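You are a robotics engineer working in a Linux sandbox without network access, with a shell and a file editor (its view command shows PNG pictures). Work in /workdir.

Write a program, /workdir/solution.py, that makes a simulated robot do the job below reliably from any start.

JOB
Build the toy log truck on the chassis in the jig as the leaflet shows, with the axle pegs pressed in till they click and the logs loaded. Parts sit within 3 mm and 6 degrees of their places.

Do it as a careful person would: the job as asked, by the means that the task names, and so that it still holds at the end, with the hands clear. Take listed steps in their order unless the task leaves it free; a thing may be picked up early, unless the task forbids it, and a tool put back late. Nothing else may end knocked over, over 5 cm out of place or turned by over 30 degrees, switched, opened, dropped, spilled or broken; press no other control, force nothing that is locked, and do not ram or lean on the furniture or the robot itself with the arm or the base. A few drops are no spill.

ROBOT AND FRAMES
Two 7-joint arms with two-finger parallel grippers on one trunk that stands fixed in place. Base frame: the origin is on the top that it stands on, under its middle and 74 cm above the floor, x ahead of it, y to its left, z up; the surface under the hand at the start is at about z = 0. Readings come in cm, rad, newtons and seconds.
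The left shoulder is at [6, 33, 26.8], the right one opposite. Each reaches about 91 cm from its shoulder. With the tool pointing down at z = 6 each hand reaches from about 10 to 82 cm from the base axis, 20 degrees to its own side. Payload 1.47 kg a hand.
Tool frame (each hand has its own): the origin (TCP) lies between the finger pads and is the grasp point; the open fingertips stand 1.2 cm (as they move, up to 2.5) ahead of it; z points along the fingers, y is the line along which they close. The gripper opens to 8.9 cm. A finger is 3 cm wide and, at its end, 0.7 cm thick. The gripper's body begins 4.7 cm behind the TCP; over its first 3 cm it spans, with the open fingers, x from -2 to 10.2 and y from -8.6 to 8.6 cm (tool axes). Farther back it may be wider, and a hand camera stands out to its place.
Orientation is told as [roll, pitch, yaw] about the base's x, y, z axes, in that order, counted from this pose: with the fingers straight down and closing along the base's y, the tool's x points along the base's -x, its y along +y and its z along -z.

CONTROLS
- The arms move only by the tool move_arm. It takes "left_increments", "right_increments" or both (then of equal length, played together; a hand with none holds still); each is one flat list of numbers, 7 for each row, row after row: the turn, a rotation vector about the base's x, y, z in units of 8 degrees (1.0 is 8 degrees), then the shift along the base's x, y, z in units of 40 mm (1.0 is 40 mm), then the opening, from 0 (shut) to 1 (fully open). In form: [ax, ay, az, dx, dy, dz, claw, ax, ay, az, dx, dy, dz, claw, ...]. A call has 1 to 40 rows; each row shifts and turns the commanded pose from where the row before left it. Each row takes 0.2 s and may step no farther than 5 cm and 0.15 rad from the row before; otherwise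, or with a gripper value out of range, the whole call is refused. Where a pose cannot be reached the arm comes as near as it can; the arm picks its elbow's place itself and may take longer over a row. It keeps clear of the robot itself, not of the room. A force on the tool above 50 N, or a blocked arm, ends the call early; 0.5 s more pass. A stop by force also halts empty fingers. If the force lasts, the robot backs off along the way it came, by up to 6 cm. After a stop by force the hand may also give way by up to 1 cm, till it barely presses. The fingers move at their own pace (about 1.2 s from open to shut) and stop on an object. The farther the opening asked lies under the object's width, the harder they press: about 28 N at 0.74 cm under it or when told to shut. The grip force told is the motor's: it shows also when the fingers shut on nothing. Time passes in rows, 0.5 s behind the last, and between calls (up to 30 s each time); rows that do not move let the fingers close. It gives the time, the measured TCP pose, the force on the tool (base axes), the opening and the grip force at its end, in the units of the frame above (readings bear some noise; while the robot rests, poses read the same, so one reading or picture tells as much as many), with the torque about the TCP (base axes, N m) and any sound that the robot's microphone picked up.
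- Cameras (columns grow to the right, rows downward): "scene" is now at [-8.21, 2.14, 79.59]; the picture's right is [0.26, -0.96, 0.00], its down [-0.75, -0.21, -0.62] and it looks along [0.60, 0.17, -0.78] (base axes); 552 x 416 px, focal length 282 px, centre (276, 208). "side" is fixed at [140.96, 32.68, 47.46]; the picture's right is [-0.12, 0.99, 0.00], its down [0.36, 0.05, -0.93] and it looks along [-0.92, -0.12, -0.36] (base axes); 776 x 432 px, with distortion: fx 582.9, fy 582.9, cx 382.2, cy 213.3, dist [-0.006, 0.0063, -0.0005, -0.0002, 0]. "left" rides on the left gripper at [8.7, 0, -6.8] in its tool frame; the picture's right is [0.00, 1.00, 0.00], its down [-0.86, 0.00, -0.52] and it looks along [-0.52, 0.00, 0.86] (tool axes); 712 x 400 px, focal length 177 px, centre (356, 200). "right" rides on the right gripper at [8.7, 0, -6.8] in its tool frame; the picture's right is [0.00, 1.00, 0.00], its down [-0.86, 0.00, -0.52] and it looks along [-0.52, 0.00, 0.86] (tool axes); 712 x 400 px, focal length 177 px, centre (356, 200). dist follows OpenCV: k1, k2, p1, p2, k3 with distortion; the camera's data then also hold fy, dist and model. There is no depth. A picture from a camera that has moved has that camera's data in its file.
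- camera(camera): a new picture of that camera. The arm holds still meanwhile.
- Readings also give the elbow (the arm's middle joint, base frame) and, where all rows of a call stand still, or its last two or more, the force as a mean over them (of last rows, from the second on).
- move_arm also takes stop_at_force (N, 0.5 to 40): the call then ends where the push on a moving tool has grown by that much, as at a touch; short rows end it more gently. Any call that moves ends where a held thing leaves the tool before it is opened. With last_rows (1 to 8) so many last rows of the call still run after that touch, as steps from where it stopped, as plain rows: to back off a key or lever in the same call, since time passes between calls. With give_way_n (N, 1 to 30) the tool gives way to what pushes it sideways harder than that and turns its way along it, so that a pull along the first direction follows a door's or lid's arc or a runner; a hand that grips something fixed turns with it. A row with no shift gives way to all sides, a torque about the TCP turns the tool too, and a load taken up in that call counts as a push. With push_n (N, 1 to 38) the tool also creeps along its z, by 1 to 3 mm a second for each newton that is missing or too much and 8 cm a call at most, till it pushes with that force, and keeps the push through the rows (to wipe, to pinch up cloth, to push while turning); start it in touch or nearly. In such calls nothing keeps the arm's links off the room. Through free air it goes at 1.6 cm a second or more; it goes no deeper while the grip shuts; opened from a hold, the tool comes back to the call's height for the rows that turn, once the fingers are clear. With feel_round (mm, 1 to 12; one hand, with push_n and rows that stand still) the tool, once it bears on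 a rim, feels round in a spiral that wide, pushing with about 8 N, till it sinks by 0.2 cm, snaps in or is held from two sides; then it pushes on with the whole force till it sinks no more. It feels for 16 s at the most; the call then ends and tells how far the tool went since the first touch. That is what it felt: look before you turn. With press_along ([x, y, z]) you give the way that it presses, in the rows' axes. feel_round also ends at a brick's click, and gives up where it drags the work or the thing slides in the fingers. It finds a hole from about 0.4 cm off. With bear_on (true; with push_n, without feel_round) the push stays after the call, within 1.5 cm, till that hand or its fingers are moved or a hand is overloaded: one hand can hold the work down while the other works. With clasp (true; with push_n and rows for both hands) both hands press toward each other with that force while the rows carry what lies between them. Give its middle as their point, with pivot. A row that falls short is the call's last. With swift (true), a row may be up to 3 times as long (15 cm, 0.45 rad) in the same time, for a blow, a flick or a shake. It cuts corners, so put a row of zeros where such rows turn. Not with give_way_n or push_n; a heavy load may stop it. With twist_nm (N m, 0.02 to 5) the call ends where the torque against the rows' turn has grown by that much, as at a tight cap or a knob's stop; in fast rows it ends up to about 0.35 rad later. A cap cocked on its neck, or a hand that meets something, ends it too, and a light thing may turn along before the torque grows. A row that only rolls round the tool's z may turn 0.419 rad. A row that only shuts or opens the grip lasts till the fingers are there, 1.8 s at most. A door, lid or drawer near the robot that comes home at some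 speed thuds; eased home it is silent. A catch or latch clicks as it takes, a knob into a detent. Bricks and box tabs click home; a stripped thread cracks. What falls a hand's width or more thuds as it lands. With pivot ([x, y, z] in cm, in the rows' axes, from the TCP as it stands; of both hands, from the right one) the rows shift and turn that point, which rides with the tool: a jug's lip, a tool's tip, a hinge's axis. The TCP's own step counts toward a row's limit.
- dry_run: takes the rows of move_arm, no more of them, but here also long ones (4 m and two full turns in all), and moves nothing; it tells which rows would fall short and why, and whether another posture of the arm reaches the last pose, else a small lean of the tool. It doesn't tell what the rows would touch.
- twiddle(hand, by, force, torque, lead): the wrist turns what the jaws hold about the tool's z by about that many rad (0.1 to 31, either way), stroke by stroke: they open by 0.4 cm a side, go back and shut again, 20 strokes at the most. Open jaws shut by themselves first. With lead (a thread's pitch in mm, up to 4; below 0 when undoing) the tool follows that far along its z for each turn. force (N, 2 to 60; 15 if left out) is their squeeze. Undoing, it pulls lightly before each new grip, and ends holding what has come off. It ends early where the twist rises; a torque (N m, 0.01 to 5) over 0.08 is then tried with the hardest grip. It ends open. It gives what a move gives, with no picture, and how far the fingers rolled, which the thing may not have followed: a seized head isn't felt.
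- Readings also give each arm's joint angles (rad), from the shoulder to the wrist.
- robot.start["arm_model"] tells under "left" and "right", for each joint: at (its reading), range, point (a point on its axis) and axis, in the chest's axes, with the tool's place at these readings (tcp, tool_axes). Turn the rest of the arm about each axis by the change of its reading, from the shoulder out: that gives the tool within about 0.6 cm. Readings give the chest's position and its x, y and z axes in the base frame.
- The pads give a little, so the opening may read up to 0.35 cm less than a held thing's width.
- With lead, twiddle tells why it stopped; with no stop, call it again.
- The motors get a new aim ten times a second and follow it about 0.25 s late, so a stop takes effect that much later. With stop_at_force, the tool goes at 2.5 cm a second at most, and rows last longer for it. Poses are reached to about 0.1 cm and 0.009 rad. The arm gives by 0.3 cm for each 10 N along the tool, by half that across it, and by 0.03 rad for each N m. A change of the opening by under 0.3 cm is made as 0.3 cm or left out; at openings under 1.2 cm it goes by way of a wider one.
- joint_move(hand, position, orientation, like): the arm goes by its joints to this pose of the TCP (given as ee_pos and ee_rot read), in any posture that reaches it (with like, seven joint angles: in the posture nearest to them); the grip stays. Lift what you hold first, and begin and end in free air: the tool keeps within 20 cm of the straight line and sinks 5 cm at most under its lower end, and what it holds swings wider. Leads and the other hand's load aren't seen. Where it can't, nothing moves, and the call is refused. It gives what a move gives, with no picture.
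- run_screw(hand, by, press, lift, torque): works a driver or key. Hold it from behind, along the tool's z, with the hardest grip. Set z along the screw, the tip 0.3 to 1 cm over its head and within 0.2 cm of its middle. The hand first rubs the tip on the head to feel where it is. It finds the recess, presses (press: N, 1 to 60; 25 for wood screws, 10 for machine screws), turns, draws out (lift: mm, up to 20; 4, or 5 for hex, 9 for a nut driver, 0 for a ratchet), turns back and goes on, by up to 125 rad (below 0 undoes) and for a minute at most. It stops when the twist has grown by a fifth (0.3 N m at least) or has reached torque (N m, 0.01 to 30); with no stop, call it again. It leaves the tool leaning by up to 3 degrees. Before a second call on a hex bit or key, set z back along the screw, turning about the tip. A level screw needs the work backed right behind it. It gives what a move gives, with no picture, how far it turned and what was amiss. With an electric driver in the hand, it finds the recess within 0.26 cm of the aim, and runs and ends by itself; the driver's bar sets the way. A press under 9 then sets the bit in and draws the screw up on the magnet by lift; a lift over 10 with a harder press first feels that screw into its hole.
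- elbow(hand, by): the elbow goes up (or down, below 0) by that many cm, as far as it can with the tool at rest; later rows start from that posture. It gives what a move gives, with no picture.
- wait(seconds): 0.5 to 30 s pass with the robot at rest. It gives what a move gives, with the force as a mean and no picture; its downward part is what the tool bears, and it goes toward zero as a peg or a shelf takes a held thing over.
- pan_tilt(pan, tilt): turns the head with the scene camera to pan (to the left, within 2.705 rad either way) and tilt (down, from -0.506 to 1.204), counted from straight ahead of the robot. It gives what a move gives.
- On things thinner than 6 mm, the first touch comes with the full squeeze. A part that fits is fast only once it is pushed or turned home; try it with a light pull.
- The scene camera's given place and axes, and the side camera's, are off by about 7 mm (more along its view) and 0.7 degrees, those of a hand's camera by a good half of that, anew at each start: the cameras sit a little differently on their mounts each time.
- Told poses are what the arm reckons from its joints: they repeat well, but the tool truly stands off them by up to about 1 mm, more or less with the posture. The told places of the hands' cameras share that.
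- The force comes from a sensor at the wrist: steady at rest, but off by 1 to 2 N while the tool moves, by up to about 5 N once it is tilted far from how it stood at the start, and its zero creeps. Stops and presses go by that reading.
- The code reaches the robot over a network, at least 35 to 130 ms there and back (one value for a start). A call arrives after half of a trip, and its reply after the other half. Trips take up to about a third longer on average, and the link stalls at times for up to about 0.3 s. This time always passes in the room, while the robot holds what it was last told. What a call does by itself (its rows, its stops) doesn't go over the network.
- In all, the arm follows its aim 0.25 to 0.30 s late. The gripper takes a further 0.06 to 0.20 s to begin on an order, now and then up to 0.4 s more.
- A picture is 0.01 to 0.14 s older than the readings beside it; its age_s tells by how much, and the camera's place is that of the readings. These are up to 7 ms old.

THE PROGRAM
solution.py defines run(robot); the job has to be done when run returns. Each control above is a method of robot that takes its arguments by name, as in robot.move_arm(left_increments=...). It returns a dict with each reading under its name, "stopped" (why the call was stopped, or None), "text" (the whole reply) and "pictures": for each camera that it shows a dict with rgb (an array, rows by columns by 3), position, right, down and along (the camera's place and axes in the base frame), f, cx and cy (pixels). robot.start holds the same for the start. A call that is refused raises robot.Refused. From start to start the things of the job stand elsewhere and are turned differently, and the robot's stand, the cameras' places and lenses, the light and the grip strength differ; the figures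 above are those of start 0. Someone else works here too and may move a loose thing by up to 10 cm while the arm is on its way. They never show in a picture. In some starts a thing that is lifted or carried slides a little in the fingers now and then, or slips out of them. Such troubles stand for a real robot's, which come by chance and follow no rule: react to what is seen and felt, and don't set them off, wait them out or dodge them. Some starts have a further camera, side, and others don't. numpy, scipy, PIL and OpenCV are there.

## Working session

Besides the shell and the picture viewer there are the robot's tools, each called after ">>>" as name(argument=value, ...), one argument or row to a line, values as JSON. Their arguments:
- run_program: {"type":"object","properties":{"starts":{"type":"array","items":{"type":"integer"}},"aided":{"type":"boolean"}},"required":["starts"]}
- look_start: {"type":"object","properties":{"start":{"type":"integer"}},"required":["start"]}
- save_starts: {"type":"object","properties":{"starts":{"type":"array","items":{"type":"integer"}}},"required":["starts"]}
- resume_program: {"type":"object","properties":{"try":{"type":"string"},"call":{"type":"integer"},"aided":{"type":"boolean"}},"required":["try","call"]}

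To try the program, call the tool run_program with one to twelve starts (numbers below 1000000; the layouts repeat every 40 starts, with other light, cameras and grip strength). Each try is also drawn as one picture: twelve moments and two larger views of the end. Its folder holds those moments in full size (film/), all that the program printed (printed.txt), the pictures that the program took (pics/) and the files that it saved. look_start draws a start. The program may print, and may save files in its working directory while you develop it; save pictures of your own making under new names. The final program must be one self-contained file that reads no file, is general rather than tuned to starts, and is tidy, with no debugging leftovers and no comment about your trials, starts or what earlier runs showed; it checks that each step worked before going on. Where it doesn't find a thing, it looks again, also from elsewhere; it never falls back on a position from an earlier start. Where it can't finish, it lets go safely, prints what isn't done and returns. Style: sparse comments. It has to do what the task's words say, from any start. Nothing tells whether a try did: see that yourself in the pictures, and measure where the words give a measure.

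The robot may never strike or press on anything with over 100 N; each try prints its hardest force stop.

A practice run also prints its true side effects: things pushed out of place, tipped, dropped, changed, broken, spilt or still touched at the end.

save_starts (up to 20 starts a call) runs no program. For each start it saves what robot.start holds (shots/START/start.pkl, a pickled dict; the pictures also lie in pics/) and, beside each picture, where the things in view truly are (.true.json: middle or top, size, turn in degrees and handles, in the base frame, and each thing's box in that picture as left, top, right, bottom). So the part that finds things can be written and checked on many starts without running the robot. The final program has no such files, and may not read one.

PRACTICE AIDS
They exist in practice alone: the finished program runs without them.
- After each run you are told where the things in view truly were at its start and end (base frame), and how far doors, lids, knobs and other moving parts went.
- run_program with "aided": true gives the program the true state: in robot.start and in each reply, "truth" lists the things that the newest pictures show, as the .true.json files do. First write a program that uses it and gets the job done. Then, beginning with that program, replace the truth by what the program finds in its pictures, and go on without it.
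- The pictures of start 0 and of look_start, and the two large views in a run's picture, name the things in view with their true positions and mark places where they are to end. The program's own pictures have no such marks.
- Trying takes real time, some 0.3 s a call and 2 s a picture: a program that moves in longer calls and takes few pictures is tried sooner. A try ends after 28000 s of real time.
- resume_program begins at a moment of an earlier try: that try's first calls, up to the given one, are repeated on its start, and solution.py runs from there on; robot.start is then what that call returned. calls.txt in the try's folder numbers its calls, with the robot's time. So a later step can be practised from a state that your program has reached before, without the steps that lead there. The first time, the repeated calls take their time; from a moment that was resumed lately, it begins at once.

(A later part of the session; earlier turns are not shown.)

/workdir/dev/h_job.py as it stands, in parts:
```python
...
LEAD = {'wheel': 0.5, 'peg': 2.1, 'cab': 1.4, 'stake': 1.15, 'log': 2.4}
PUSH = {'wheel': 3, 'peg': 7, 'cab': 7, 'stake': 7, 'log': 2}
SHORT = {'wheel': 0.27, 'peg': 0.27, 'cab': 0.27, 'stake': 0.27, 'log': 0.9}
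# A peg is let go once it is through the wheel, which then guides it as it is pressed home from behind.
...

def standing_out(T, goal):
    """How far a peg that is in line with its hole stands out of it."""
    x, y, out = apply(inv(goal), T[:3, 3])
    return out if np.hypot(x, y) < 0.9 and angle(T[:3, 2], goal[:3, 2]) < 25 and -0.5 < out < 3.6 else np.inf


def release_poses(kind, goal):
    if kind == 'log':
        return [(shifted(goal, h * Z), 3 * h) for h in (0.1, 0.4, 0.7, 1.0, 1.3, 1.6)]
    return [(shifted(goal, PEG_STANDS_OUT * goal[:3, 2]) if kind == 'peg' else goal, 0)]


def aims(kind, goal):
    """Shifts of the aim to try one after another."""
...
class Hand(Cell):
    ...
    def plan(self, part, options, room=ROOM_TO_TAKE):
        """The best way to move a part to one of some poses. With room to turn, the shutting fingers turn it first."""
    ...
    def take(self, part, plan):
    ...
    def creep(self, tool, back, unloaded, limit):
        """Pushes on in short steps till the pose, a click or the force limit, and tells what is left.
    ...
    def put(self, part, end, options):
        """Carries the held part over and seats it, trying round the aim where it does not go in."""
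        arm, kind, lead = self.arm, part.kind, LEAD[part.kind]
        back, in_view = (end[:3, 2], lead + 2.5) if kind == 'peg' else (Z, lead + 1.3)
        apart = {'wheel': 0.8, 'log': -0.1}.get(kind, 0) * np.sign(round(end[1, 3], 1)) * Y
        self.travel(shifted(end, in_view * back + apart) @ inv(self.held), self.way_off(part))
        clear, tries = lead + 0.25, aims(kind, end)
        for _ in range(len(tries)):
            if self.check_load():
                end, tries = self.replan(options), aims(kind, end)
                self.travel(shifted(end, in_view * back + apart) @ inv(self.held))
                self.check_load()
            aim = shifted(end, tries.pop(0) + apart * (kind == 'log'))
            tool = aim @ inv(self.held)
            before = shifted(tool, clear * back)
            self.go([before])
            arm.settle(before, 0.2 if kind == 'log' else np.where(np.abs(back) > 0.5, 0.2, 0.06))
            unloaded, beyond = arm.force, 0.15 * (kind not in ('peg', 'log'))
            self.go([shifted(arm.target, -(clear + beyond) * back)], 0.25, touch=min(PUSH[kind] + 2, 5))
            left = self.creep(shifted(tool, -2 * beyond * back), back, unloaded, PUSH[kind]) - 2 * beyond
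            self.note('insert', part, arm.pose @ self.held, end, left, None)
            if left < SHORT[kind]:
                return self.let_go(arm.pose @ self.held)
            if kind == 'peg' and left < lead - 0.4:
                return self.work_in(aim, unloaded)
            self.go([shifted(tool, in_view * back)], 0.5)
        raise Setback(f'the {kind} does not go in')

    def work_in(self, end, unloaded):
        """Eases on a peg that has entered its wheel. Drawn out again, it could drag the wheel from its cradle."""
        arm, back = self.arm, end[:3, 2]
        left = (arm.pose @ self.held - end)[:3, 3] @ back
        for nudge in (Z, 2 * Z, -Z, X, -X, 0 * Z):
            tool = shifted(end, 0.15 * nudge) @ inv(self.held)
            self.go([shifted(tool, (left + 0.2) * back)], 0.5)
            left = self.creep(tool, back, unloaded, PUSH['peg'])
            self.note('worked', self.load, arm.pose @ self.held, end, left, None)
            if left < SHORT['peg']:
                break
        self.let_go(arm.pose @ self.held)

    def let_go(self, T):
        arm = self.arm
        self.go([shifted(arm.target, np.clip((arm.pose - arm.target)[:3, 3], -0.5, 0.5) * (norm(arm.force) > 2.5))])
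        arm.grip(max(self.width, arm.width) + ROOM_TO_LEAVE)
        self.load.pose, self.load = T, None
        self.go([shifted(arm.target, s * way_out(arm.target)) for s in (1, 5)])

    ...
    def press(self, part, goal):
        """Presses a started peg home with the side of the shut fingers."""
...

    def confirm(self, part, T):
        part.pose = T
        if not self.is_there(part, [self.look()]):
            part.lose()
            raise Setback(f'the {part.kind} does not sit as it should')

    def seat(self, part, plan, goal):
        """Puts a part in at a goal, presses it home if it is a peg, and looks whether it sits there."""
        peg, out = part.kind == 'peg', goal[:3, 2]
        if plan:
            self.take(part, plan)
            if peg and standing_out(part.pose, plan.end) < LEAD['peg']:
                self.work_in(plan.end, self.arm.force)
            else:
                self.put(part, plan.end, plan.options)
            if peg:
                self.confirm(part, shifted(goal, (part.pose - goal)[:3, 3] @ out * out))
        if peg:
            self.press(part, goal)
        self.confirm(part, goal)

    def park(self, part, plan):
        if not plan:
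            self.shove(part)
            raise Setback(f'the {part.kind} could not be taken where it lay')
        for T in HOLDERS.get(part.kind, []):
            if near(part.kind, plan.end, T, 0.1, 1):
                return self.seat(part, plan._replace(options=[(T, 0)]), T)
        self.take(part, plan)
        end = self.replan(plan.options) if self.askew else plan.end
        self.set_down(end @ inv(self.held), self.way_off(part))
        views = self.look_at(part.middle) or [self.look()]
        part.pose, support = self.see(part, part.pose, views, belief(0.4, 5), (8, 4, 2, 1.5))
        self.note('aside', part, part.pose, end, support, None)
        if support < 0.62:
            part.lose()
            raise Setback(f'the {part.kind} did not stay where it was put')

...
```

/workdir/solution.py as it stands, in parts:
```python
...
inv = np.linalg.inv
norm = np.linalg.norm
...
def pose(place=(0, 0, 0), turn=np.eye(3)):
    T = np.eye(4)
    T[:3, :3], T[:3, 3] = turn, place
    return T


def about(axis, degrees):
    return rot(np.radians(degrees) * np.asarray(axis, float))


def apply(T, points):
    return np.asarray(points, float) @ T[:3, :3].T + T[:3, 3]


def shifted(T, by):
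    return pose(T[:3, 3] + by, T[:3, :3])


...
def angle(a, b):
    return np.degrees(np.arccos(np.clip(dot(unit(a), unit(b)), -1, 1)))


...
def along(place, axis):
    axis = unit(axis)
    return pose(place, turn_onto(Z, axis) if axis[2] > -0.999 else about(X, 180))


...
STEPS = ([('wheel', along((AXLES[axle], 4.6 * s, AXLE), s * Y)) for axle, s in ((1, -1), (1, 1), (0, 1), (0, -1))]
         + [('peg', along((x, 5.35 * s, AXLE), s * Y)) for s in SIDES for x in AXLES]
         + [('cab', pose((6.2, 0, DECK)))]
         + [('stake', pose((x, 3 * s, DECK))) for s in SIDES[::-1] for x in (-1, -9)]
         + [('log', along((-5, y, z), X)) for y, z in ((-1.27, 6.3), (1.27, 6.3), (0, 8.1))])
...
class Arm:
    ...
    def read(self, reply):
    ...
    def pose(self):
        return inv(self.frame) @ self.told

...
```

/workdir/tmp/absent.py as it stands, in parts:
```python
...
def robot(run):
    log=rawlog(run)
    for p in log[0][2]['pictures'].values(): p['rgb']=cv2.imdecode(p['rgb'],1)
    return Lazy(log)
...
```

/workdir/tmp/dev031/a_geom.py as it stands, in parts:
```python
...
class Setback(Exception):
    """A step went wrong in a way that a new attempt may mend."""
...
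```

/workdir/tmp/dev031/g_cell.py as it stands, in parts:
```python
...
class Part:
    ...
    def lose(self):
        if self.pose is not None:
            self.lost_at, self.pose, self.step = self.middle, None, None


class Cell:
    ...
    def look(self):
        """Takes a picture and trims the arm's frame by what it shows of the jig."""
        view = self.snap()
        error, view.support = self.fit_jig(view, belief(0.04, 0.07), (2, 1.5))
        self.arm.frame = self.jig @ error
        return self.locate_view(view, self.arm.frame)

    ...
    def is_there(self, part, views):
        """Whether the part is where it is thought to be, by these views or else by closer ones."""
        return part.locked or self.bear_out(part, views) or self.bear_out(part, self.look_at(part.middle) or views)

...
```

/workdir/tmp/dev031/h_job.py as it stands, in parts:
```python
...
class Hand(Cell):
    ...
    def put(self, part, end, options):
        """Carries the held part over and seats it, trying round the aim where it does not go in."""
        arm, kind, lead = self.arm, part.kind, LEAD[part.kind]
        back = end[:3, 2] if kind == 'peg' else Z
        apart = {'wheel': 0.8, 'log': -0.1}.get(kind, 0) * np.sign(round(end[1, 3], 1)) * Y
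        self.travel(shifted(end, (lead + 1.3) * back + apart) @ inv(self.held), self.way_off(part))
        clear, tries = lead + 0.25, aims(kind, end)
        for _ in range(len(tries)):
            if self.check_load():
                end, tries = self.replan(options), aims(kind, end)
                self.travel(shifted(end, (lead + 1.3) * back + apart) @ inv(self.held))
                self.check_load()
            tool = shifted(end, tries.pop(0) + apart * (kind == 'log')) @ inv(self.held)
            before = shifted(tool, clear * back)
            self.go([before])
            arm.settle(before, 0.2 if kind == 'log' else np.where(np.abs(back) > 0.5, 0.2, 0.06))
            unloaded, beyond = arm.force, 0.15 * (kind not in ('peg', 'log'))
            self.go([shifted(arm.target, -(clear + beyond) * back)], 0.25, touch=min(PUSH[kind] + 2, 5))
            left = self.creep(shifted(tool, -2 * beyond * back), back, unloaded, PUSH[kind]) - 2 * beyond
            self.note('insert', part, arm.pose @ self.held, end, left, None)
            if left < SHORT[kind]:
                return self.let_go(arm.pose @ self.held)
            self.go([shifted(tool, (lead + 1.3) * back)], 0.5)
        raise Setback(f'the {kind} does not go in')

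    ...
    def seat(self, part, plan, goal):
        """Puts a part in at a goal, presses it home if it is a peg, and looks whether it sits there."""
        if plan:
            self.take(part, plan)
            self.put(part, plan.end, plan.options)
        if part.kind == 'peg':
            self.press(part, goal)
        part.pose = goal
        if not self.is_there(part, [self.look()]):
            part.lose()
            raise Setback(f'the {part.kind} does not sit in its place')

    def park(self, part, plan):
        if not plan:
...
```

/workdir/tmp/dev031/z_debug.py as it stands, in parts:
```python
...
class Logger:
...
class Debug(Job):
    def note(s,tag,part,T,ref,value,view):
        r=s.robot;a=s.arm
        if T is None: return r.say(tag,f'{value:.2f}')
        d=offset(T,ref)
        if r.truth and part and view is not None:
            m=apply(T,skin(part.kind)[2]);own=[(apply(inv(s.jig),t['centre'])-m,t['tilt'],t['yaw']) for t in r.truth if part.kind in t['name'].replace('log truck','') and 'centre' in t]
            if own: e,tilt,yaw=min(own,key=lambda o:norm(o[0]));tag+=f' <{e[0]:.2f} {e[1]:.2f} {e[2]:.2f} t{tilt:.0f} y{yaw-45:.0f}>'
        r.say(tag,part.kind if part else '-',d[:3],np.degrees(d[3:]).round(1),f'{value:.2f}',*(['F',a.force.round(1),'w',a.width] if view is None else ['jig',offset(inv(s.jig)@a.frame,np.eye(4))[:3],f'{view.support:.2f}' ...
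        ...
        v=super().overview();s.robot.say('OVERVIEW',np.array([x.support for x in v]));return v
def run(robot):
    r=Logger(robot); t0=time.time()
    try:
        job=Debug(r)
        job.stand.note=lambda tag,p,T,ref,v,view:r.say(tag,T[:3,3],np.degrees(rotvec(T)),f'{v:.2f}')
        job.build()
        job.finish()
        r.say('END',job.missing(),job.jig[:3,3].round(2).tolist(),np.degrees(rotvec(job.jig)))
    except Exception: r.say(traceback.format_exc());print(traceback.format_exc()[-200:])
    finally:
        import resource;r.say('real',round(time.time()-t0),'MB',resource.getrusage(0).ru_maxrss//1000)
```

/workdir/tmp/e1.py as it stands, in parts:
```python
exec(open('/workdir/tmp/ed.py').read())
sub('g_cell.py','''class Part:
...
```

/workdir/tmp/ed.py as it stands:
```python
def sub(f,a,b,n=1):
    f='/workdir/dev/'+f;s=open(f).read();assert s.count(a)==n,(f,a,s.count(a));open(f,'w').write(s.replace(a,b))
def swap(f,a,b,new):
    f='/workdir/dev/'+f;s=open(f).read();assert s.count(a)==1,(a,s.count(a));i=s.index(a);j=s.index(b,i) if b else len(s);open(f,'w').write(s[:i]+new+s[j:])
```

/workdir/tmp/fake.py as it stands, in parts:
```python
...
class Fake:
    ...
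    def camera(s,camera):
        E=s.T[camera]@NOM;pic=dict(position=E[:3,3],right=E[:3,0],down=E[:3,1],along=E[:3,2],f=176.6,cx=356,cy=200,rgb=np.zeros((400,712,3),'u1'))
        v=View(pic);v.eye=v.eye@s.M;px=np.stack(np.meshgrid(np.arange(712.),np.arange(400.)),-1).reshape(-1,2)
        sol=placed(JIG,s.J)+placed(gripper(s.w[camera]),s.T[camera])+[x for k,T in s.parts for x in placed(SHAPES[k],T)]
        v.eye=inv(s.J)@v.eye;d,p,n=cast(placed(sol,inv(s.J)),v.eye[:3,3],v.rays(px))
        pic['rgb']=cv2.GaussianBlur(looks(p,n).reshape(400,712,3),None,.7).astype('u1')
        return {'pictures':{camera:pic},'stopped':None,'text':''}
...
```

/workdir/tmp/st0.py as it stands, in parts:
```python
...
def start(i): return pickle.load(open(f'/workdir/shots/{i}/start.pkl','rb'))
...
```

```bash
cd /workdir && cat > /tmp/e.py <<'EOF'
exec(open('/workdir/tmp/ed.py').read())
f='h_job.py'
sub(f,"SHORT = {'wheel': 0.27, 'peg': 0.27,","SHORT = {'wheel': 0.27, 'peg': 0.65,")
swap(f,"def standing_out(T, goal):","def release_poses",'''def standing_out(T, goal):
    """How far a peg whose tip is in its hole has still to go."""
    x, y, tip = apply(inv(goal) @ T, -3.4 * Z)
    return tip + 3.4 if np.hypot(x, y) < 0.7 and angle(T[:3, 2], goal[:3, 2]) < 35 and -3.9 < tip < 0.2 else np.inf


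''')
sub(f,"return self.work_in(aim, unloaded)","return self.work_in(tool, back, unloaded)")
sub(f,'''            aim = shifted(end, tries.pop(0) + apart * (kind == 'log'))
            tool = aim @ inv(self.held)
''','''            tool = shifted(end, tries.pop(0) + apart * (kind == 'log')) @ inv(self.held)
''')
swap(f,"    def work_in(self","    def let_go(self, T):",'''    def work_in(self, tool, back, unloaded):
        """Lifts the head of a peg that binds in its wheel till it goes on; drawn out, it could drag the wheel along."""
        arm, rise = self.arm, 0.0
        while self.creep(shifted(tool, rise * Z), back, unloaded, PUSH['peg']) > SHORT['peg']:
            step = 0.15 if rise < 0.7 else -rise
            self.go([shifted(arm.target, step * Z)], 0.3)
            rise += step
            self.note('worked', self.load, arm.pose, tool, rise, None)
            if not rise:
                break
        self.let_go(arm.pose @ self.held)

''')
sub(f,'''            if peg and standing_out(part.pose, plan.end) < LEAD['peg']:
                self.work_in(plan.end, self.arm.force)
''','''            left = standing_out(part.pose, plan.end) if peg else np.inf
            if left < LEAD['peg']:
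                tool, unloaded = shifted(plan.end, aims('peg', goal)[0]) @ inv(self.held), self.arm.force
                self.go([shifted(tool, (left + 0.1) * out)], 0.5)
                self.work_in(tool, out, unloaded)
''')
EOF
python3 /tmp/e.py; python3 - <<'EOF'
s=open('/workdir/dev/z_debug.py').read()
head=s[:s.index('def run(robot):')]
tail='''
def run(robot):
    r=Logger(robot);r.start=dict(robot.start)
    if not r.start.get('pictures') or 'right' not in r.start['pictures']:
        r.start['pictures']={n:robot.camera(camera=n)['pictures'][n] for n in ('scene','left','right')}
    job=Debug(r);arm=job.arm
    job.jig=arm.frame=pose(JIGAT,about(Z,45));arm.read(r.start)
    for p,(k,T) in zip([p for p in job.parts if p.kind=='wheel'],STEPS): p.pose=T
    goal=min([g for k,g in STEPS if k=='peg'],key=lambda g:norm((g-arm.pose)[:3,3]));out=goal[:3,2]
    peg=[p for p in job.parts if p.kind=='peg'][2];job.load=peg;job.width=1.46;arm.opening=.56
    job.held=inv(arm.pose)@shifted(goal,(1.3+LEFT)*out+.12*Z);arm.aim=arm.frame@shifted(arm.pose,-.2*out)
    def tell(tag):
        s=f'{tag} {arm.pose[:3,3]} F{arm.force.round(1)}'
        for t in r.truth or []:
            c=apply(inv(job.jig),t['centre']) if 'centre' in t else None
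            if c is not None and norm((c-goal[:3,3])[:2])<5 and ('peg' in t['name'] or 'wheel' in t['name']): s+=f" | {t['name'][-5:]} {c[1:]} t{t['tilt']}"
        print(s)
    go=job.go
    def go2(*a,**k):
        x=go(*a,**k)
        if job.load: tell('')
        return x
    job.go=go2
    try:
        job.work_in(shifted(arm.pose,-LEFT*out),out,np.zeros(3));tell('let go')
        job.confirm(peg,shifted(goal,(peg.pose-goal)[:3,3]@out*out))
        job.press(peg,goal);tell('pressed')
    except Setback as e: print(e)
'''
open('/workdir/dev/z_work.py','w').write(head+tail)
EOF
grep -h JIG runs/038_start10020/notes.txt runs/038_start10036/notes.txt runs/038_start10005/notes.txt | cut -c1-70; ./mk.sh z_work; echo "JIGAT,LEFT=$(grep -h JIG runs/038_start10020/notes.txt | head -1 | sed 's/.*JIG \(\[[^]]*\]\).*/\1/'),1.14" >> solution.py; tail -1 solution.py; sed -n 190,197p runs/038_start10020/calls.txt | cut -c1-100
```

```text
[20 37s] JIG [47.05, 28.62, -0.07] [ 0.06  0.02 45.05] cam [ 9.26 -0.4
[20 34s] JIG [46.98, 0.31, 0.07] [ 0.05  0.03 44.94] cam [ 9.19  0.02 
[19 36s] JIG [54.11, 28.63, -0.01] [ 0.07  0.03 44.89] cam [ 8.71 -0.3
JIGAT,LEFT=[47.05, 28.62, -0.07],1.14
190 267.8 s move_arm
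191 269.7 s move_arm
192 270.6 s move_arm
193 271.4 s move_arm
194 272.4 s move_arm
195 273.2 s move_arm
196 274.0 s move_arm
197 274.8 s move_arm
```

>>> resume_program(
  try="038_start10020",
  call=193,
  aided=true,
)

```text
start 10020: the program ran to its end; ended at 290 s after 21 calls; force stops 0; side effects: none; picture: runs/039_start10020/film.png
truly, at the start (base frame, cm): log truck cab middle [82.9, 18.4, 3.5], turned -147.0 degrees; walnut truck wheel middle [59.7, 15.9, 3.9], turned 45.0 degrees; walnut truck wheel middle [34.3, 41.3, 3.9], turned 45.0 degrees; walnut truck wheel middle [54.1, 10.2, 3.9], turned 45.0 degrees; walnut truck wheel middle [28.6, 35.7, 3.9], turned 45.0 degrees; red stake middle [65.1, 10.6, 4.3], turned 135.0 degrees; red stake middle [61.2, 6.7, 4.3], turned 135.0 degrees; red stake middle [68.9, 6.7, 4.3], turned 135.0 degrees; red stake middle [65.1, 2.8, 4.3], turned 135.0 degrees; oak toy log middle [24.1, 41.7, 2.5], turned 135.0 degrees; oak toy log middle [20.2, 45.6, 2.5], turned 135.0 degrees; oak toy log middle [32.2, 54.0, 2.5], turned 135.0 degrees; headed axle peg middle [67.8, 24.1, 3.2], turned -136.0 degrees; headed axle peg middle [42.5, 49.4, 3.2], turned -135.0 degrees; headed axle peg middle [64.2, 20.6, 3.2], turned -136.0 degrees; headed axle peg middle [39.0, 45.9, 3.2], turned -135.0 degrees
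truly, at the end (base frame, cm): log truck cab middle [82.9, 18.4, 3.5], turned -146.0 degrees; walnut truck wheel middle [54.9, 30.1, 3.9], turned -131.0 degrees; walnut truck wheel middle [48.4, 36.5, 3.9], turned -135.0 degrees; walnut truck wheel middle [45.9, 21.0, 3.9], turned 45.0 degrees; walnut truck wheel middle [39.4, 27.5, 3.9], turned 45.0 degrees; red stake middle [65.1, 10.6, 4.3], turned 135.0 degrees; red stake middle [61.2, 6.7, 4.3], turned 135.0 degrees; red stake middle [68.9, 6.7, 4.3], turned 135.0 degrees; red stake middle [65.1, 2.8, 4.3], turned 135.0 degrees; oak toy log middle [24.1, 41.7, 2.5], turned 135.0 degrees; oak toy log middle [20.2, 45.6, 2.5], turned 135.0 degrees; oak toy log middle [32.2, 54.0, 2.5], turned 135.0 degrees; headed axle peg middle [54.6, 30.5, 3.9], turned -135.0 degrees; headed axle peg middle [42.5, 49.4, 3.2], turned -134.0 degrees; headed axle peg middle [45.6, 21.3, 3.9], turned -134.0 degrees; headed axle peg middle [38.4, 28.5, 3.9], turned -139.0 degrees
 [-6.24  9.33  4.58] F[-0.1  5.2 -1. ] | wheel [4.48 4.17] t88 | e peg [6.6  3.87] t100
 [-6.26  9.3   4.62] F[ 0.6  7.1 -0.8] | wheel [4.48 4.17] t88 | e peg [6.6  3.97] t99
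 [-6.28  9.22  4.79] F[ 0.5  5.9 -1.2] | wheel [4.48 4.17] t88 | e peg [6.53 3.97] t97
 [-6.23  9.16  4.79] F[-0.8  7.2 -0.6] | wheel [4.48 4.17] t88 | e peg [6.46 4.07] t96
 [-6.21  8.99  5.03] F[-0.1  3.9 -1. ] | wheel [4.48 4.27] t88 | e peg [6.31 4.17] t94
 [-6.18  8.85  5.02] F[-0.7  4.5  0.2] | wheel [4.48 4.27] t88 | e peg [6.17 4.17] t94
 [-6.17  8.77  4.99] F[-0.5  5.9  1. ] | wheel [4.48 4.27] t88 | e peg [6.03 4.17] t94
 [-6.19  8.73  4.97] F[ 0.4 10.2  2. ] | wheel [4.48 4.27] t89 | e peg [6.03 4.17] t94
 [-6.19  8.72  4.98] F[0.4 3.1 0.1] | wheel [4.55 4.27] t89 | e peg [6.03 4.17] t94
let go [-6.05  8.64 10.05] F[0.1 0.1 0.2] | wheel [4.62 3.97] t90 | e peg [6.03 3.97] t89
the peg does not sit as it should
```

```bash
cd /workdir && grep -h -E "done .*peg|stock .*peg" runs/039_start10020/notes.txt | cut -c1-140; echo; for d in runs/038_*; do grep -A1 -E "insert peg|worked peg" $d/notes.txt | grep "done" ; done | sed 's/  */ /g' | cut -c1-120
```

```text
[12 281s] done <0.04 -0.17 -0.03 t89 y-184> peg [-0.04  0.19  0.09] [-0.7 -0.  -0.2] 0.15 jig [-0.01  0.   -0.  ] 0.14
[18 290s] stock <0.10 0.14 0.06 t89 y-184> peg [-0.1  -0.12  0.01] [ 0.3 -0.   0.1] 0.12 jig [-0.01 -0.06 -0.03] 0.33

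[116 186s] done <0.08 -0.00 -0.07 t90 y-178> peg [ 0.05 -0.11 0.01] [-0. -0. 0.3] 0.93 jig [ 0.03 -0.04 -0.01] 0.92
[196 280s] done <0.29 -2.32 -0.29 t180 y-104> peg [-0.1 0.05 0.04] [-0.2 -0. -0.3] 0.23 jig [-0.02 0.03 -0.04] 0.88
[320 485s] done <-0.00 0.05 -0.09 t89 y5> peg [-0.03 -0.05 0.03] [-0.2 -0. -0.2] 0.77 jig [-0.02 0.11 -0.03] 0.87
[364 542s] done <-0.11 2.05 -0.27 t180 y-102> peg [-0. 0.07 0.01] [ 0.6 -0. 0.3] 0.36 jig [-0.02 0.01 -0.03] 0.70
[476 712s] done <0.00 1.24 -0.55 t130 y-36> peg [ 0.03 -0.17 -0.11] [ 0.9 -0. 0.2] 0.28 jig [-0.06 -0.01 -0.05] 0.78
[153 203s] done <0.09 -0.82 -0.93 t117 y-120> peg [-0.05 0.04 0.05] [ 0. -0. 0.3] 0.32 jig [0.02 0.02 0.02] 0.84
[231 309s] done <0.13 -0.19 0.11 t99 y-90> peg [-0.02 -0.01 0.01] [ 0.1 -0. 0.2] 0.14 jig [ 0.05 -0.02 0.02] 0.82
[500 707s] done <0.06 0.02 -0.03 t89 y-183> peg [-0.03 -0.08 0.04] [-0.2 -0. -0.2] 0.97 jig [-0. 0.03 0.01] 0.84
[539 751s] done <0.07 0.00 -0.00 t89 y-182> peg [ 0.04 -0.06 0.03] [-0.3 -0. 0.4] 0.97 jig [-0.02 0.02 0.02] 0.90
[591 806s] done <0.01 0.92 -0.59 t139 y-112> peg [0. 0.15 0.08] [-0.7 0. -0. ] 0.21 jig [-0.02 -0.01 0. ] 0.74
[174 274s] done <-0.04 -0.02 -0.09 t89 y-182> peg [-0.07 0.01 0.07] [-0.5 0. -0.3] 0.98 jig [-0.02 0.08 -0.09] 0.90
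[276 391s] done <0.35 -1.07 -0.35 t153 y-106> peg [-0.03 0.02 0.01] [ 0. 0. -0.4] 0.17 jig [-0.02 0.07 -0.03] 0.95
[431 622s] done <0.01 -0.37 -0.33 t102 y32> peg [ 0.04 -0.13 -0.12] [ 1. -0. 0.5] 0.54 jig [-0.01 0.03 0.03] 0.92
[491 710s] done <0.04 -0.03 -0.14 t89 y-3> peg [ 0.02 -0.02 0.07] [-0.3 -0. -0.1] 0.99 jig [ 0.01 -0.01 0. ] 0.96
[527 756s] done <0.00 0.04 -0.12 t89 y-182> peg [0.06 0.13 0.1 ] [0.8 0. 0.6] 0.83 jig [0.01 0.01 0.01] 0.88
[602 883s] done <0.00 -0.02 -0.06 t90 y1> peg [-0.01 0.08 0.01] [0.4 0. 0.6] 0.94 jig [-0.03 0.06 0.01] 0.96
[115 182s] done <-0.02 0.10 -0.02 t91 y-177> peg [-0.04 -0. 0.08] [0.6 0. 0.3] 0.99 jig [-0.03 0.04 -0.03] 0.85
[164 235s] done <-0.03 0.06 0.00 t91 y-178> peg [ 0.02 -0.02 0.05] [ 1.3 -0. -0.2] 0.99 jig [-0.03 -0. 0.02] 0.92
[217 292s] done <0.01 0.85 -0.54 t140 y-103> peg [-0.01 0.2 0.09] [-0.7 0. -0. ] 0.22 jig [0.02 0.03 0. ] 0.70
[124 174s] done <0.05 -0.05 -0.02 t90 y-178> peg [-0.02 0.05 0.03] [ 0.6 -0. 0.5] 1.00 jig [-0.02 -0.01 -0.02] 0.90
[223 284s] done <0.37 -1.02 -0.32 t151 y-107> peg [-0.09 0.09 0.06] [-0.6 0. -1.1] 0.25 jig [-0.03 0. 0. ] 0.96
[373 510s] done <0.02 -2.07 -0.22 t180 y74> peg [0.01 0.07 0.06] [-0.2 0. 0.5] 0.24 jig [-0.04 -0.01 0.04] 0.96
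[494 711s] done <0.07 0.01 0.05 t89 y-175> peg [ 0.03 0.02 -0.01] [-0.5 0. 0.3] 0.90 jig [ 0. 0. -0.01] 0.88
[534 767s] done <0.08 -0.06 -0.01 t89 y-176> peg [-0.01 0.05 0.02] [0. 0. 0.4] 0.88 jig [-0. 0.02 -0.03] 0.90
[573 812s] done <0.04 0.04 -0.03 t89 y-183> peg [0.04 0.06 0.05] [-0.2 0. -0.1] 0.94 jig [-0.04 -0.02 0.05] 0.94
[184 241s] done <0.04 0.18 -0.17 t97 y-142> peg [ 0.04 -0.17 -0.13] [ 2. -0. 1.1] 0.99 jig [-0. 0.02 -0.03] 0.91
[232 292s] done <0.11 -0.01 -0.06 t89 y-185> peg [-0.04 -0.07 0.01] [-0.8 0. 0.4] 0.98 jig [ 0.03 -0.02 0. ] 0.95
[283 347s] done <0.05 1.01 -0.61 t134 y-110> peg [-0.01 -0.1 -0.05] [ 0.6 -0. 0. ] 0.23 jig [-0. 0.02 -0.05] 0.84
```

```bash
cd /workdir && cat > /tmp/e.py <<'EOF'
exec(open('/workdir/tmp/ed.py').read())
f='h_job.py'
swap(f,"    def confirm(self, part, T):","    def park(self, part, plan):",'''    def confirm(self, parts):
        views = [self.look()]
        for part in parts:
            if not self.is_there(part, views):
                part.lose()
                raise Setback(f'the {part.kind} does not sit as it should')

    def start_peg(self, peg, plan, goal):
        """Brings the held peg through its wheel, and looks whether both are ready for the press."""
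        left, out = standing_out(peg.pose, plan.end), goal[:3, 2]
        if left < LEAD['peg']:
            tool, unloaded = shifted(plan.end, aims('peg', goal)[0]) @ inv(self.held), self.arm.force
            self.go([shifted(tool, (left + 0.1) * out)], 0.5)
            self.work_in(tool, out, unloaded)
        else:
            self.put(peg, plan.end, plan.options)
        peg.pose = shifted(goal, (peg.pose - goal)[:3, 3] @ out * out)
        self.confirm([part for part in self.parts if part.pose is not None and norm((part.pose - goal)[:3, 3]) < 3.6])

    def seat(self, part, plan, goal):
        """Puts a part in at a goal, presses it home if it is a peg, and looks whether it sits there."""
        if plan:
            self.take(part, plan)
        if part.kind != 'peg':
            self.put(part, plan.end, plan.options)
        else:
            if plan:
                self.start_peg(part, plan, goal)
            self.press(part, goal)
        part.pose = goal
        self.confirm([part])

''')
sub(f,'''        if plan:
            self.take(part, plan)
        if part.kind != 'peg':
            self.put(part, plan.end, plan.options)
        else:
            if plan:
                self.start_peg(part, plan, goal)
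            self.press(part, goal)
''','''        if part.kind == 'peg':
            if plan:
                self.start_peg(part, plan, goal)
            self.press(part, goal)
        else:
            self.take(part, plan)
            self.put(part, plan.end, plan.options)
''')
sub(f,'''        """Brings the held peg through its wheel, and looks whether both are ready for the press."""
''','''        """Brings a peg through its wheel, and looks whether both are ready for the press."""
        self.take(peg, plan)
''')
sub(f,'''        self.confirm([part for part in self.parts if part.pose is not None and norm((part.pose - goal)[:3, 3]) < 3.6])
''','''        wheels = [part for part in self.parts if part.kind == 'wheel' and part.step is not None]
        self.confirm([min(wheels, key=lambda wheel: norm((wheel.pose - goal)[:3, 3])), peg])
''')
EOF
python3 /tmp/e.py; ./mk.sh z_pegs1; grep -n "HOLDERS.get(part.kind" -A3 dev/h_job.py; grep -n "holders = " dev/h_job.py
```

```text
326:        for T in HOLDERS.get(part.kind, []):
327-            if near(part.kind, plan.end, T, 0.1, 1):
328-                return self.seat(part, plan._replace(options=[(T, 0)]), T)
329-        self.take(part, plan)
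110:        holders = [(T, 0) for T in HOLDERS.get(kind, []) if kind in ('wheel', 'stake') and not self.taken(kind, T)]
```

>>> run_program(
  starts=[10005,10029,10020,10036,10014,10003],
  aided=true,
)

```text
start 10005: the program ran to its end; ended at 927 s after 619 calls; force stops 0; side effects: none; picture: runs/040_start10005/film.png
truly, at the start (base frame, cm): log truck cab middle [84.6, 20.5, 4.1], turned -77.0 degrees; walnut truck wheel middle [66.8, 15.9, 3.9], turned 45.0 degrees; walnut truck wheel middle [41.3, 41.3, 3.9], turned 45.0 degrees; walnut truck wheel middle [61.1, 10.2, 3.9], turned 45.0 degrees; walnut truck wheel middle [35.7, 35.7, 3.9], turned 45.0 degrees; red stake middle [72.1, 10.6, 4.3], turned 135.0 degrees; red stake middle [68.2, 6.7, 4.3], turned 135.0 degrees; red stake middle [76.0, 6.7, 4.3], turned 135.0 degrees; red stake middle [72.1, 2.8, 4.3], turned 135.0 degrees; oak toy log middle [31.2, 41.7, 2.5], turned 135.0 degrees; oak toy log middle [27.3, 45.6, 2.5], turned 135.0 degrees; oak toy log middle [39.3, 54.0, 2.5], turned 135.0 degrees; headed axle peg middle [74.9, 24.1, 3.2], turned -136.0 degrees; headed axle peg middle [49.6, 49.4, 3.2], turned -135.0 degrees; headed axle peg middle [71.3, 20.6, 3.2], turned -136.0 degrees; headed axle peg middle [46.1, 45.9, 3.2], turned -135.0 degrees
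truly, at the end (base frame, cm): log truck cab middle [84.6, 20.5, 4.0], turned -76.0 degrees; walnut truck wheel middle [62.0, 30.1, 3.9], turned -136.0 degrees; walnut truck wheel middle [55.6, 36.5, 3.9], turned -152.0 degrees; walnut truck wheel middle [52.9, 21.0, 3.9], turned 43.0 degrees; walnut truck wheel middle [46.4, 27.5, 3.9], turned 45.0 degrees; red stake middle [72.1, 10.6, 4.3], turned 135.0 degrees; red stake middle [68.2, 6.7, 4.3], turned 135.0 degrees; red stake middle [76.0, 6.7, 4.3], turned 135.0 degrees; red stake middle [72.1, 2.8, 4.3], turned 135.0 degrees; oak toy log middle [31.2, 41.7, 2.5], turned 135.0 degrees; oak toy log middle [27.3, 45.6, 2.5], turned 135.0 degrees; oak toy log middle [39.3, 54.0, 2.5], turned 135.0 degrees; headed axle peg middle [61.7, 30.3, 3.9], turned -137.0 degrees; headed axle peg middle [55.9, 36.2, 3.9], turned -136.0 degrees; headed axle peg middle [52.6, 21.4, 3.9], turned -137.0 degrees; headed axle peg middle [46.7, 27.3, 3.9], turned 44.0 degrees
Setback: the peg did not click
Setback: the wheel does not sit as it should
Setback: the peg could not be taken where it lay
Setback: the peg does not sit as it should
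The truck is built.

start 10029: the program ran to its end; ended at 2994 s after 1919 calls; force stops 0; side effects: truck chassis was pushed out of place; picture: runs/040_start10029/film.png
truly, at the start (base frame, cm): log truck cab middle [62.6, -2.4, 4.3], turned 8.0 degrees; walnut truck wheel middle [66.8, 15.9, 3.9], turned 45.0 degrees; walnut truck wheel middle [41.3, 41.3, 3.9], turned 45.0 degrees; walnut truck wheel middle [61.1, 10.2, 3.9], turned 45.0 degrees; walnut truck wheel middle [35.7, 35.7, 3.9], turned 45.0 degrees; red stake middle [72.1, 10.6, 4.3], turned 135.0 degrees; red stake middle [68.2, 6.7, 4.3], turned 135.0 degrees; red stake middle [76.0, 6.7, 4.3], turned 135.0 degrees; red stake middle [72.1, 2.8, 4.3], turned 135.0 degrees; oak toy log middle [31.2, 41.7, 2.5], turned 135.0 degrees; oak toy log middle [27.3, 45.6, 2.5], turned 135.0 degrees; oak toy log middle [39.3, 54.0, 2.5], turned 135.0 degrees; headed axle peg middle [74.9, 24.1, 3.2], turned -136.0 degrees; headed axle peg middle [49.6, 49.4, 3.2], turned -135.0 degrees; headed axle peg middle [71.3, 20.6, 3.2], turned -136.0 degrees; headed axle peg middle [46.1, 45.9, 3.2], turned -135.0 degrees
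truly, at the end (base frame, cm): log truck cab middle [63.2, -1.3, 4.3], turned 9.0 degrees; walnut truck wheel middle [66.3, 28.0, 2.1], turned 159.0 degrees; walnut truck wheel middle [55.7, 37.6, 3.9], turned -134.0 degrees; walnut truck wheel middle [61.3, 19.3, 3.9], turned -112.0 degrees; walnut truck wheel middle [46.8, 28.4, 3.9], turned 45.0 degrees; red stake middle [72.7, 11.9, 4.3], turned 135.0 degrees; red stake middle [68.9, 8.0, 4.3], turned 135.0 degrees; red stake middle [76.7, 8.1, 4.3], turned 136.0 degrees; red stake middle [72.9, 4.2, 4.3], turned 135.0 degrees; oak toy log middle [31.2, 42.3, 2.5], turned 136.0 degrees; oak toy log middle [27.3, 46.1, 2.5], turned 136.0 degrees; oak toy log middle [39.1, 54.8, 2.5], turned 136.0 degrees; headed axle peg middle [43.5, 18.2, 2.0], turned -157.0 degrees; headed axle peg middle [49.5, 50.4, 3.2], turned -133.0 degrees; headed axle peg middle [61.3, 19.3, 3.9], turned -98.0 degrees; headed axle peg middle [46.1, 46.8, 3.2], turned -132.0 degrees
Setback: the peg does not sit as it should
Setback: the wheel does not go in
Setback: the wheel is not where it was
Setback: the fingers met something at the wheel
Setback: the fingers met something at the wheel
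Setback: the fingers met something at the wheel
Setback: the fingers met something at the wheel
Setback: the fingers met something at the wheel
Not in place: 4 x wheel, 3 x peg

start 10020: the program ran to its end; ended at 1215 s after 749 calls; force stops 0; side effects: none; picture: runs/040_start10020/film.png
truly, at the start (base frame, cm): log truck cab middle [82.9, 18.4, 3.5], turned -147.0 degrees; walnut truck wheel middle [59.7, 15.9, 3.9], turned 45.0 degrees; walnut truck wheel middle [34.3, 41.3, 3.9], turned 45.0 degrees; walnut truck wheel middle [54.1, 10.2, 3.9], turned 45.0 degrees; walnut truck wheel middle [28.6, 35.7, 3.9], turned 45.0 degrees; red stake middle [65.1, 10.6, 4.3], turned 135.0 degrees; red stake middle [61.2, 6.7, 4.3], turned 135.0 degrees; red stake middle [68.9, 6.7, 4.3], turned 135.0 degrees; red stake middle [65.1, 2.8, 4.3], turned 135.0 degrees; oak toy log middle [24.1, 41.7, 2.5], turned 135.0 degrees; oak toy log middle [20.2, 45.6, 2.5], turned 135.0 degrees; oak toy log middle [32.2, 54.0, 2.5], turned 135.0 degrees; headed axle peg middle [67.8, 24.1, 3.2], turned -136.0 degrees; headed axle peg middle [42.5, 49.4, 3.2], turned -135.0 degrees; headed axle peg middle [64.2, 20.6, 3.2], turned -136.0 degrees; headed axle peg middle [39.0, 45.9, 3.2], turned -135.0 degrees
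truly, at the end (base frame, cm): log truck cab middle [82.9, 18.4, 3.5], turned -146.0 degrees; walnut truck wheel middle [54.9, 30.1, 3.9], turned -122.0 degrees; walnut truck wheel middle [48.4, 36.5, 3.9], turned -135.0 degrees; walnut truck wheel middle [45.9, 21.0, 3.9], turned 45.0 degrees; walnut truck wheel middle [43.3, 9.1, 3.9], turned 90.0 degrees; red stake middle [65.1, 10.6, 4.3], turned 135.0 degrees; red stake middle [61.2, 6.7, 4.3], turned 135.0 degrees; red stake middle [68.9, 6.7, 4.3], turned 135.0 degrees; red stake middle [65.1, 2.8, 4.3], turned 135.0 degrees; oak toy log middle [24.1, 41.7, 2.5], turned 135.0 degrees; oak toy log middle [20.2, 45.6, 2.5], turned 135.0 degrees; oak toy log middle [32.2, 54.0, 2.5], turned 135.0 degrees; headed axle peg middle [54.6, 30.5, 3.9], turned -136.0 degrees; headed axle peg middle [42.5, 49.4, 3.2], turned -134.0 degrees; headed axle peg middle [45.7, 21.2, 3.9], turned -134.0 degrees; headed axle peg middle [43.7, 9.1, 3.8], turned 90.0 degrees
Setback: the wheel does not sit as it should
Setback: the peg did not stay where it was put
Setback: the peg did not stay where it was put
Setback: the peg did not stay where it was put
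Setback: the peg did not stay where it was put
Setback: the peg did not stay where it was put
Setback: the peg did not stay where it was put
Not in place: 1 x wheel, 2 x peg

start 10036: the program ran to its end; ended at 684 s after 493 calls; force stops 0; side effects: none; picture: runs/040_start10036/film.png
truly, at the start (base frame, cm): log truck cab middle [63.7, 3.0, 4.3], turned 62.0 degrees; walnut truck wheel middle [59.7, -12.4, 3.9], turned 45.0 degrees; walnut truck wheel middle [34.3, 13.0, 3.9], turned 45.0 degrees; walnut truck wheel middle [54.0, -18.1, 3.9], turned 45.0 degrees; walnut truck wheel middle [28.6, 7.4, 3.9], turned 45.0 degrees; red stake middle [65.1, -17.7, 4.3], turned 135.0 degrees; red stake middle [61.2, -21.6, 4.3], turned 135.0 degrees; red stake middle [68.9, -21.6, 4.3], turned 135.0 degrees; red stake middle [65.0, -25.5, 4.3], turned 135.0 degrees; oak toy log middle [24.1, 13.4, 2.5], turned 135.0 degrees; oak toy log middle [20.2, 17.3, 2.5], turned 135.0 degrees; oak toy log middle [32.2, 25.8, 2.5], turned 135.0 degrees; headed axle peg middle [67.8, -4.2, 3.2], turned -136.0 degrees; headed axle peg middle [42.5, 21.1, 3.2], turned -135.0 degrees; headed axle peg middle [64.2, -7.7, 3.2], turned -136.0 degrees; headed axle peg middle [39.0, 17.6, 3.2], turned -135.0 degrees
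truly, at the end (base frame, cm): log truck cab middle [43.8, -19.0, 4.3], turned -45.0 degrees; walnut truck wheel middle [54.9, 1.8, 3.9], turned 45.0 degrees; walnut truck wheel middle [48.5, 8.2, 3.9], turned -138.0 degrees; walnut truck wheel middle [45.8, -7.2, 3.9], turned 43.0 degrees; walnut truck wheel middle [39.4, -0.8, 3.9], turned 45.0 degrees; red stake middle [65.1, -17.7, 4.3], turned 135.0 degrees; red stake middle [61.2, -21.6, 4.3], turned 135.0 degrees; red stake middle [68.9, -21.6, 4.3], turned 135.0 degrees; red stake middle [65.1, -25.5, 4.3], turned 135.0 degrees; oak toy log middle [24.1, 13.4, 2.5], turned 135.0 degrees; oak toy log middle [20.2, 17.3, 2.5], turned 135.0 degrees; oak toy log middle [32.2, 25.8, 2.5], turned 135.0 degrees; headed axle peg middle [54.6, 2.1, 3.9], turned -135.0 degrees; headed axle peg middle [48.9, 7.9, 3.9], turned 47.0 degrees; headed axle peg middle [45.5, -6.9, 3.9], turned -136.0 degrees; headed axle peg middle [39.7, -1.1, 3.9], turned -136.0 degrees
Setback: the peg did not click
Setback: the wheel does not sit as it should
The truck is built.

start 10014: the program ran to its end; ended at 688 s after 397 calls; force stops 0; side effects: none; picture: runs/040_start10014/film.png
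truly, at the start (base frame, cm): log truck cab middle [51.9, -3.9, 4.3], turned 156.0 degrees; walnut truck wheel middle [59.7, -5.3, 3.9], turned 45.0 degrees; walnut truck wheel middle [34.2, 20.1, 3.9], turned 45.0 degrees; walnut truck wheel middle [54.0, -11.0, 3.9], turned 45.0 degrees; walnut truck wheel middle [28.6, 14.5, 3.9], turned 45.0 degrees; red stake middle [65.1, -10.6, 4.3], turned 135.0 degrees; red stake middle [61.2, -14.5, 4.3], turned 135.0 degrees; red stake middle [68.9, -14.5, 4.3], turned 135.0 degrees; red stake middle [65.1, -18.4, 4.3], turned 135.0 degrees; oak toy log middle [24.1, 20.5, 2.5], turned 135.0 degrees; oak toy log middle [20.2, 24.3, 2.5], turned 135.0 degrees; oak toy log middle [32.2, 32.8, 2.5], turned 135.0 degrees; headed axle peg middle [67.8, 2.9, 3.2], turned -136.0 degrees; headed axle peg middle [42.5, 28.2, 3.2], turned -135.0 degrees; headed axle peg middle [64.2, -0.6, 3.2], turned -136.0 degrees; headed axle peg middle [39.0, 24.7, 3.2], turned -135.0 degrees
truly, at the end (base frame, cm): log truck cab middle [44.0, -12.0, 4.3], turned -45.0 degrees; walnut truck wheel middle [54.9, 8.9, 3.9], turned -134.0 degrees; walnut truck wheel middle [48.4, 15.3, 3.9], turned -135.0 degrees; walnut truck wheel middle [45.9, -0.2, 3.9], turned 45.0 degrees; walnut truck wheel middle [38.5, 7.1, 3.8], turned -9.0 degrees; red stake middle [65.1, -10.6, 4.3], turned 135.0 degrees; red stake middle [61.2, -14.5, 4.3], turned 135.0 degrees; red stake middle [68.9, -14.5, 4.3], turned 135.0 degrees; red stake middle [65.1, -18.4, 4.3], turned 135.0 degrees; oak toy log middle [24.1, 20.5, 2.5], turned 135.0 degrees; oak toy log middle [20.2, 24.3, 2.5], turned 135.0 degrees; oak toy log middle [32.2, 32.8, 2.5], turned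 135.0 degrees; headed axle peg middle [54.6, 9.2, 3.9], turned -133.0 degrees; headed axle peg middle [42.5, 28.2, 3.2], turned -134.0 degrees; headed axle peg middle [45.7, 0.1, 3.9], turned -134.0 degrees; headed axle peg middle [37.6, 7.7, 3.1], turned -55.0 degrees
Setback: the wheel does not sit as it should
Setback: the peg could not be taken where it lay
Setback: the peg could not be taken where it lay
Setback: the peg could not be taken where it lay
Setback: the peg could not be taken where it lay
Setback: the peg could not be taken where it lay
Setback: the peg could not be taken where it lay
Not in place: 1 x wheel, 2 x peg

start 10003: the program ran to its end; ended at 381 s after 275 calls; force stops 0; side effects: none; picture: runs/040_start10003/film.png
truly, at the start (base frame, cm): log truck cab middle [84.2, 15.4, 4.3], turned -51.0 degrees; walnut truck wheel middle [66.8, 15.9, 3.9], turned 45.0 degrees; walnut truck wheel middle [41.3, 41.3, 3.9], turned 45.0 degrees; walnut truck wheel middle [61.1, 10.2, 3.9], turned 45.0 degrees; walnut truck wheel middle [35.7, 35.7, 3.9], turned 45.0 degrees; red stake middle [72.1, 10.6, 4.3], turned 135.0 degrees; red stake middle [68.2, 6.7, 4.3], turned 135.0 degrees; red stake middle [76.0, 6.7, 4.3], turned 135.0 degrees; red stake middle [72.1, 2.8, 4.3], turned 135.0 degrees; oak toy log middle [31.2, 41.7, 2.5], turned 135.0 degrees; oak toy log middle [27.3, 45.6, 2.5], turned 135.0 degrees; oak toy log middle [39.3, 54.0, 2.5], turned 135.0 degrees; headed axle peg middle [74.9, 24.1, 3.2], turned -136.0 degrees; headed axle peg middle [49.6, 49.4, 3.2], turned -135.0 degrees; headed axle peg middle [71.3, 20.6, 3.2], turned -136.0 degrees; headed axle peg middle [46.1, 45.9, 3.2], turned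 -135.0 degrees
truly, at the end (base frame, cm): log truck cab middle [84.2, 15.4, 4.3], turned -51.0 degrees; walnut truck wheel middle [62.0, 30.1, 3.9], turned -135.0 degrees; walnut truck wheel middle [55.6, 36.5, 3.9], turned -145.0 degrees; walnut truck wheel middle [52.9, 21.1, 3.9], turned 43.0 degrees; walnut truck wheel middle [46.5, 27.5, 3.9], turned 45.0 degrees; red stake middle [72.1, 10.6, 4.3], turned 135.0 degrees; red stake middle [68.2, 6.7, 4.3], turned 135.0 degrees; red stake middle [76.0, 6.7, 4.3], turned 135.0 degrees; red stake middle [72.1, 2.8, 4.3], turned 135.0 degrees; oak toy log middle [31.2, 41.7, 2.5], turned 135.0 degrees; oak toy log middle [27.3, 45.6, 2.5], turned 135.0 degrees; oak toy log middle [39.3, 54.0, 2.5], turned 135.0 degrees; headed axle peg middle [61.7, 30.3, 3.9], turned -135.0 degrees; headed axle peg middle [55.9, 36.2, 3.9], turned -135.0 degrees; headed axle peg middle [52.6, 21.4, 3.9], turned -135.0 degrees; headed axle peg middle [46.8, 27.2, 3.9], turned -137.0 degrees
The truck is built.
```

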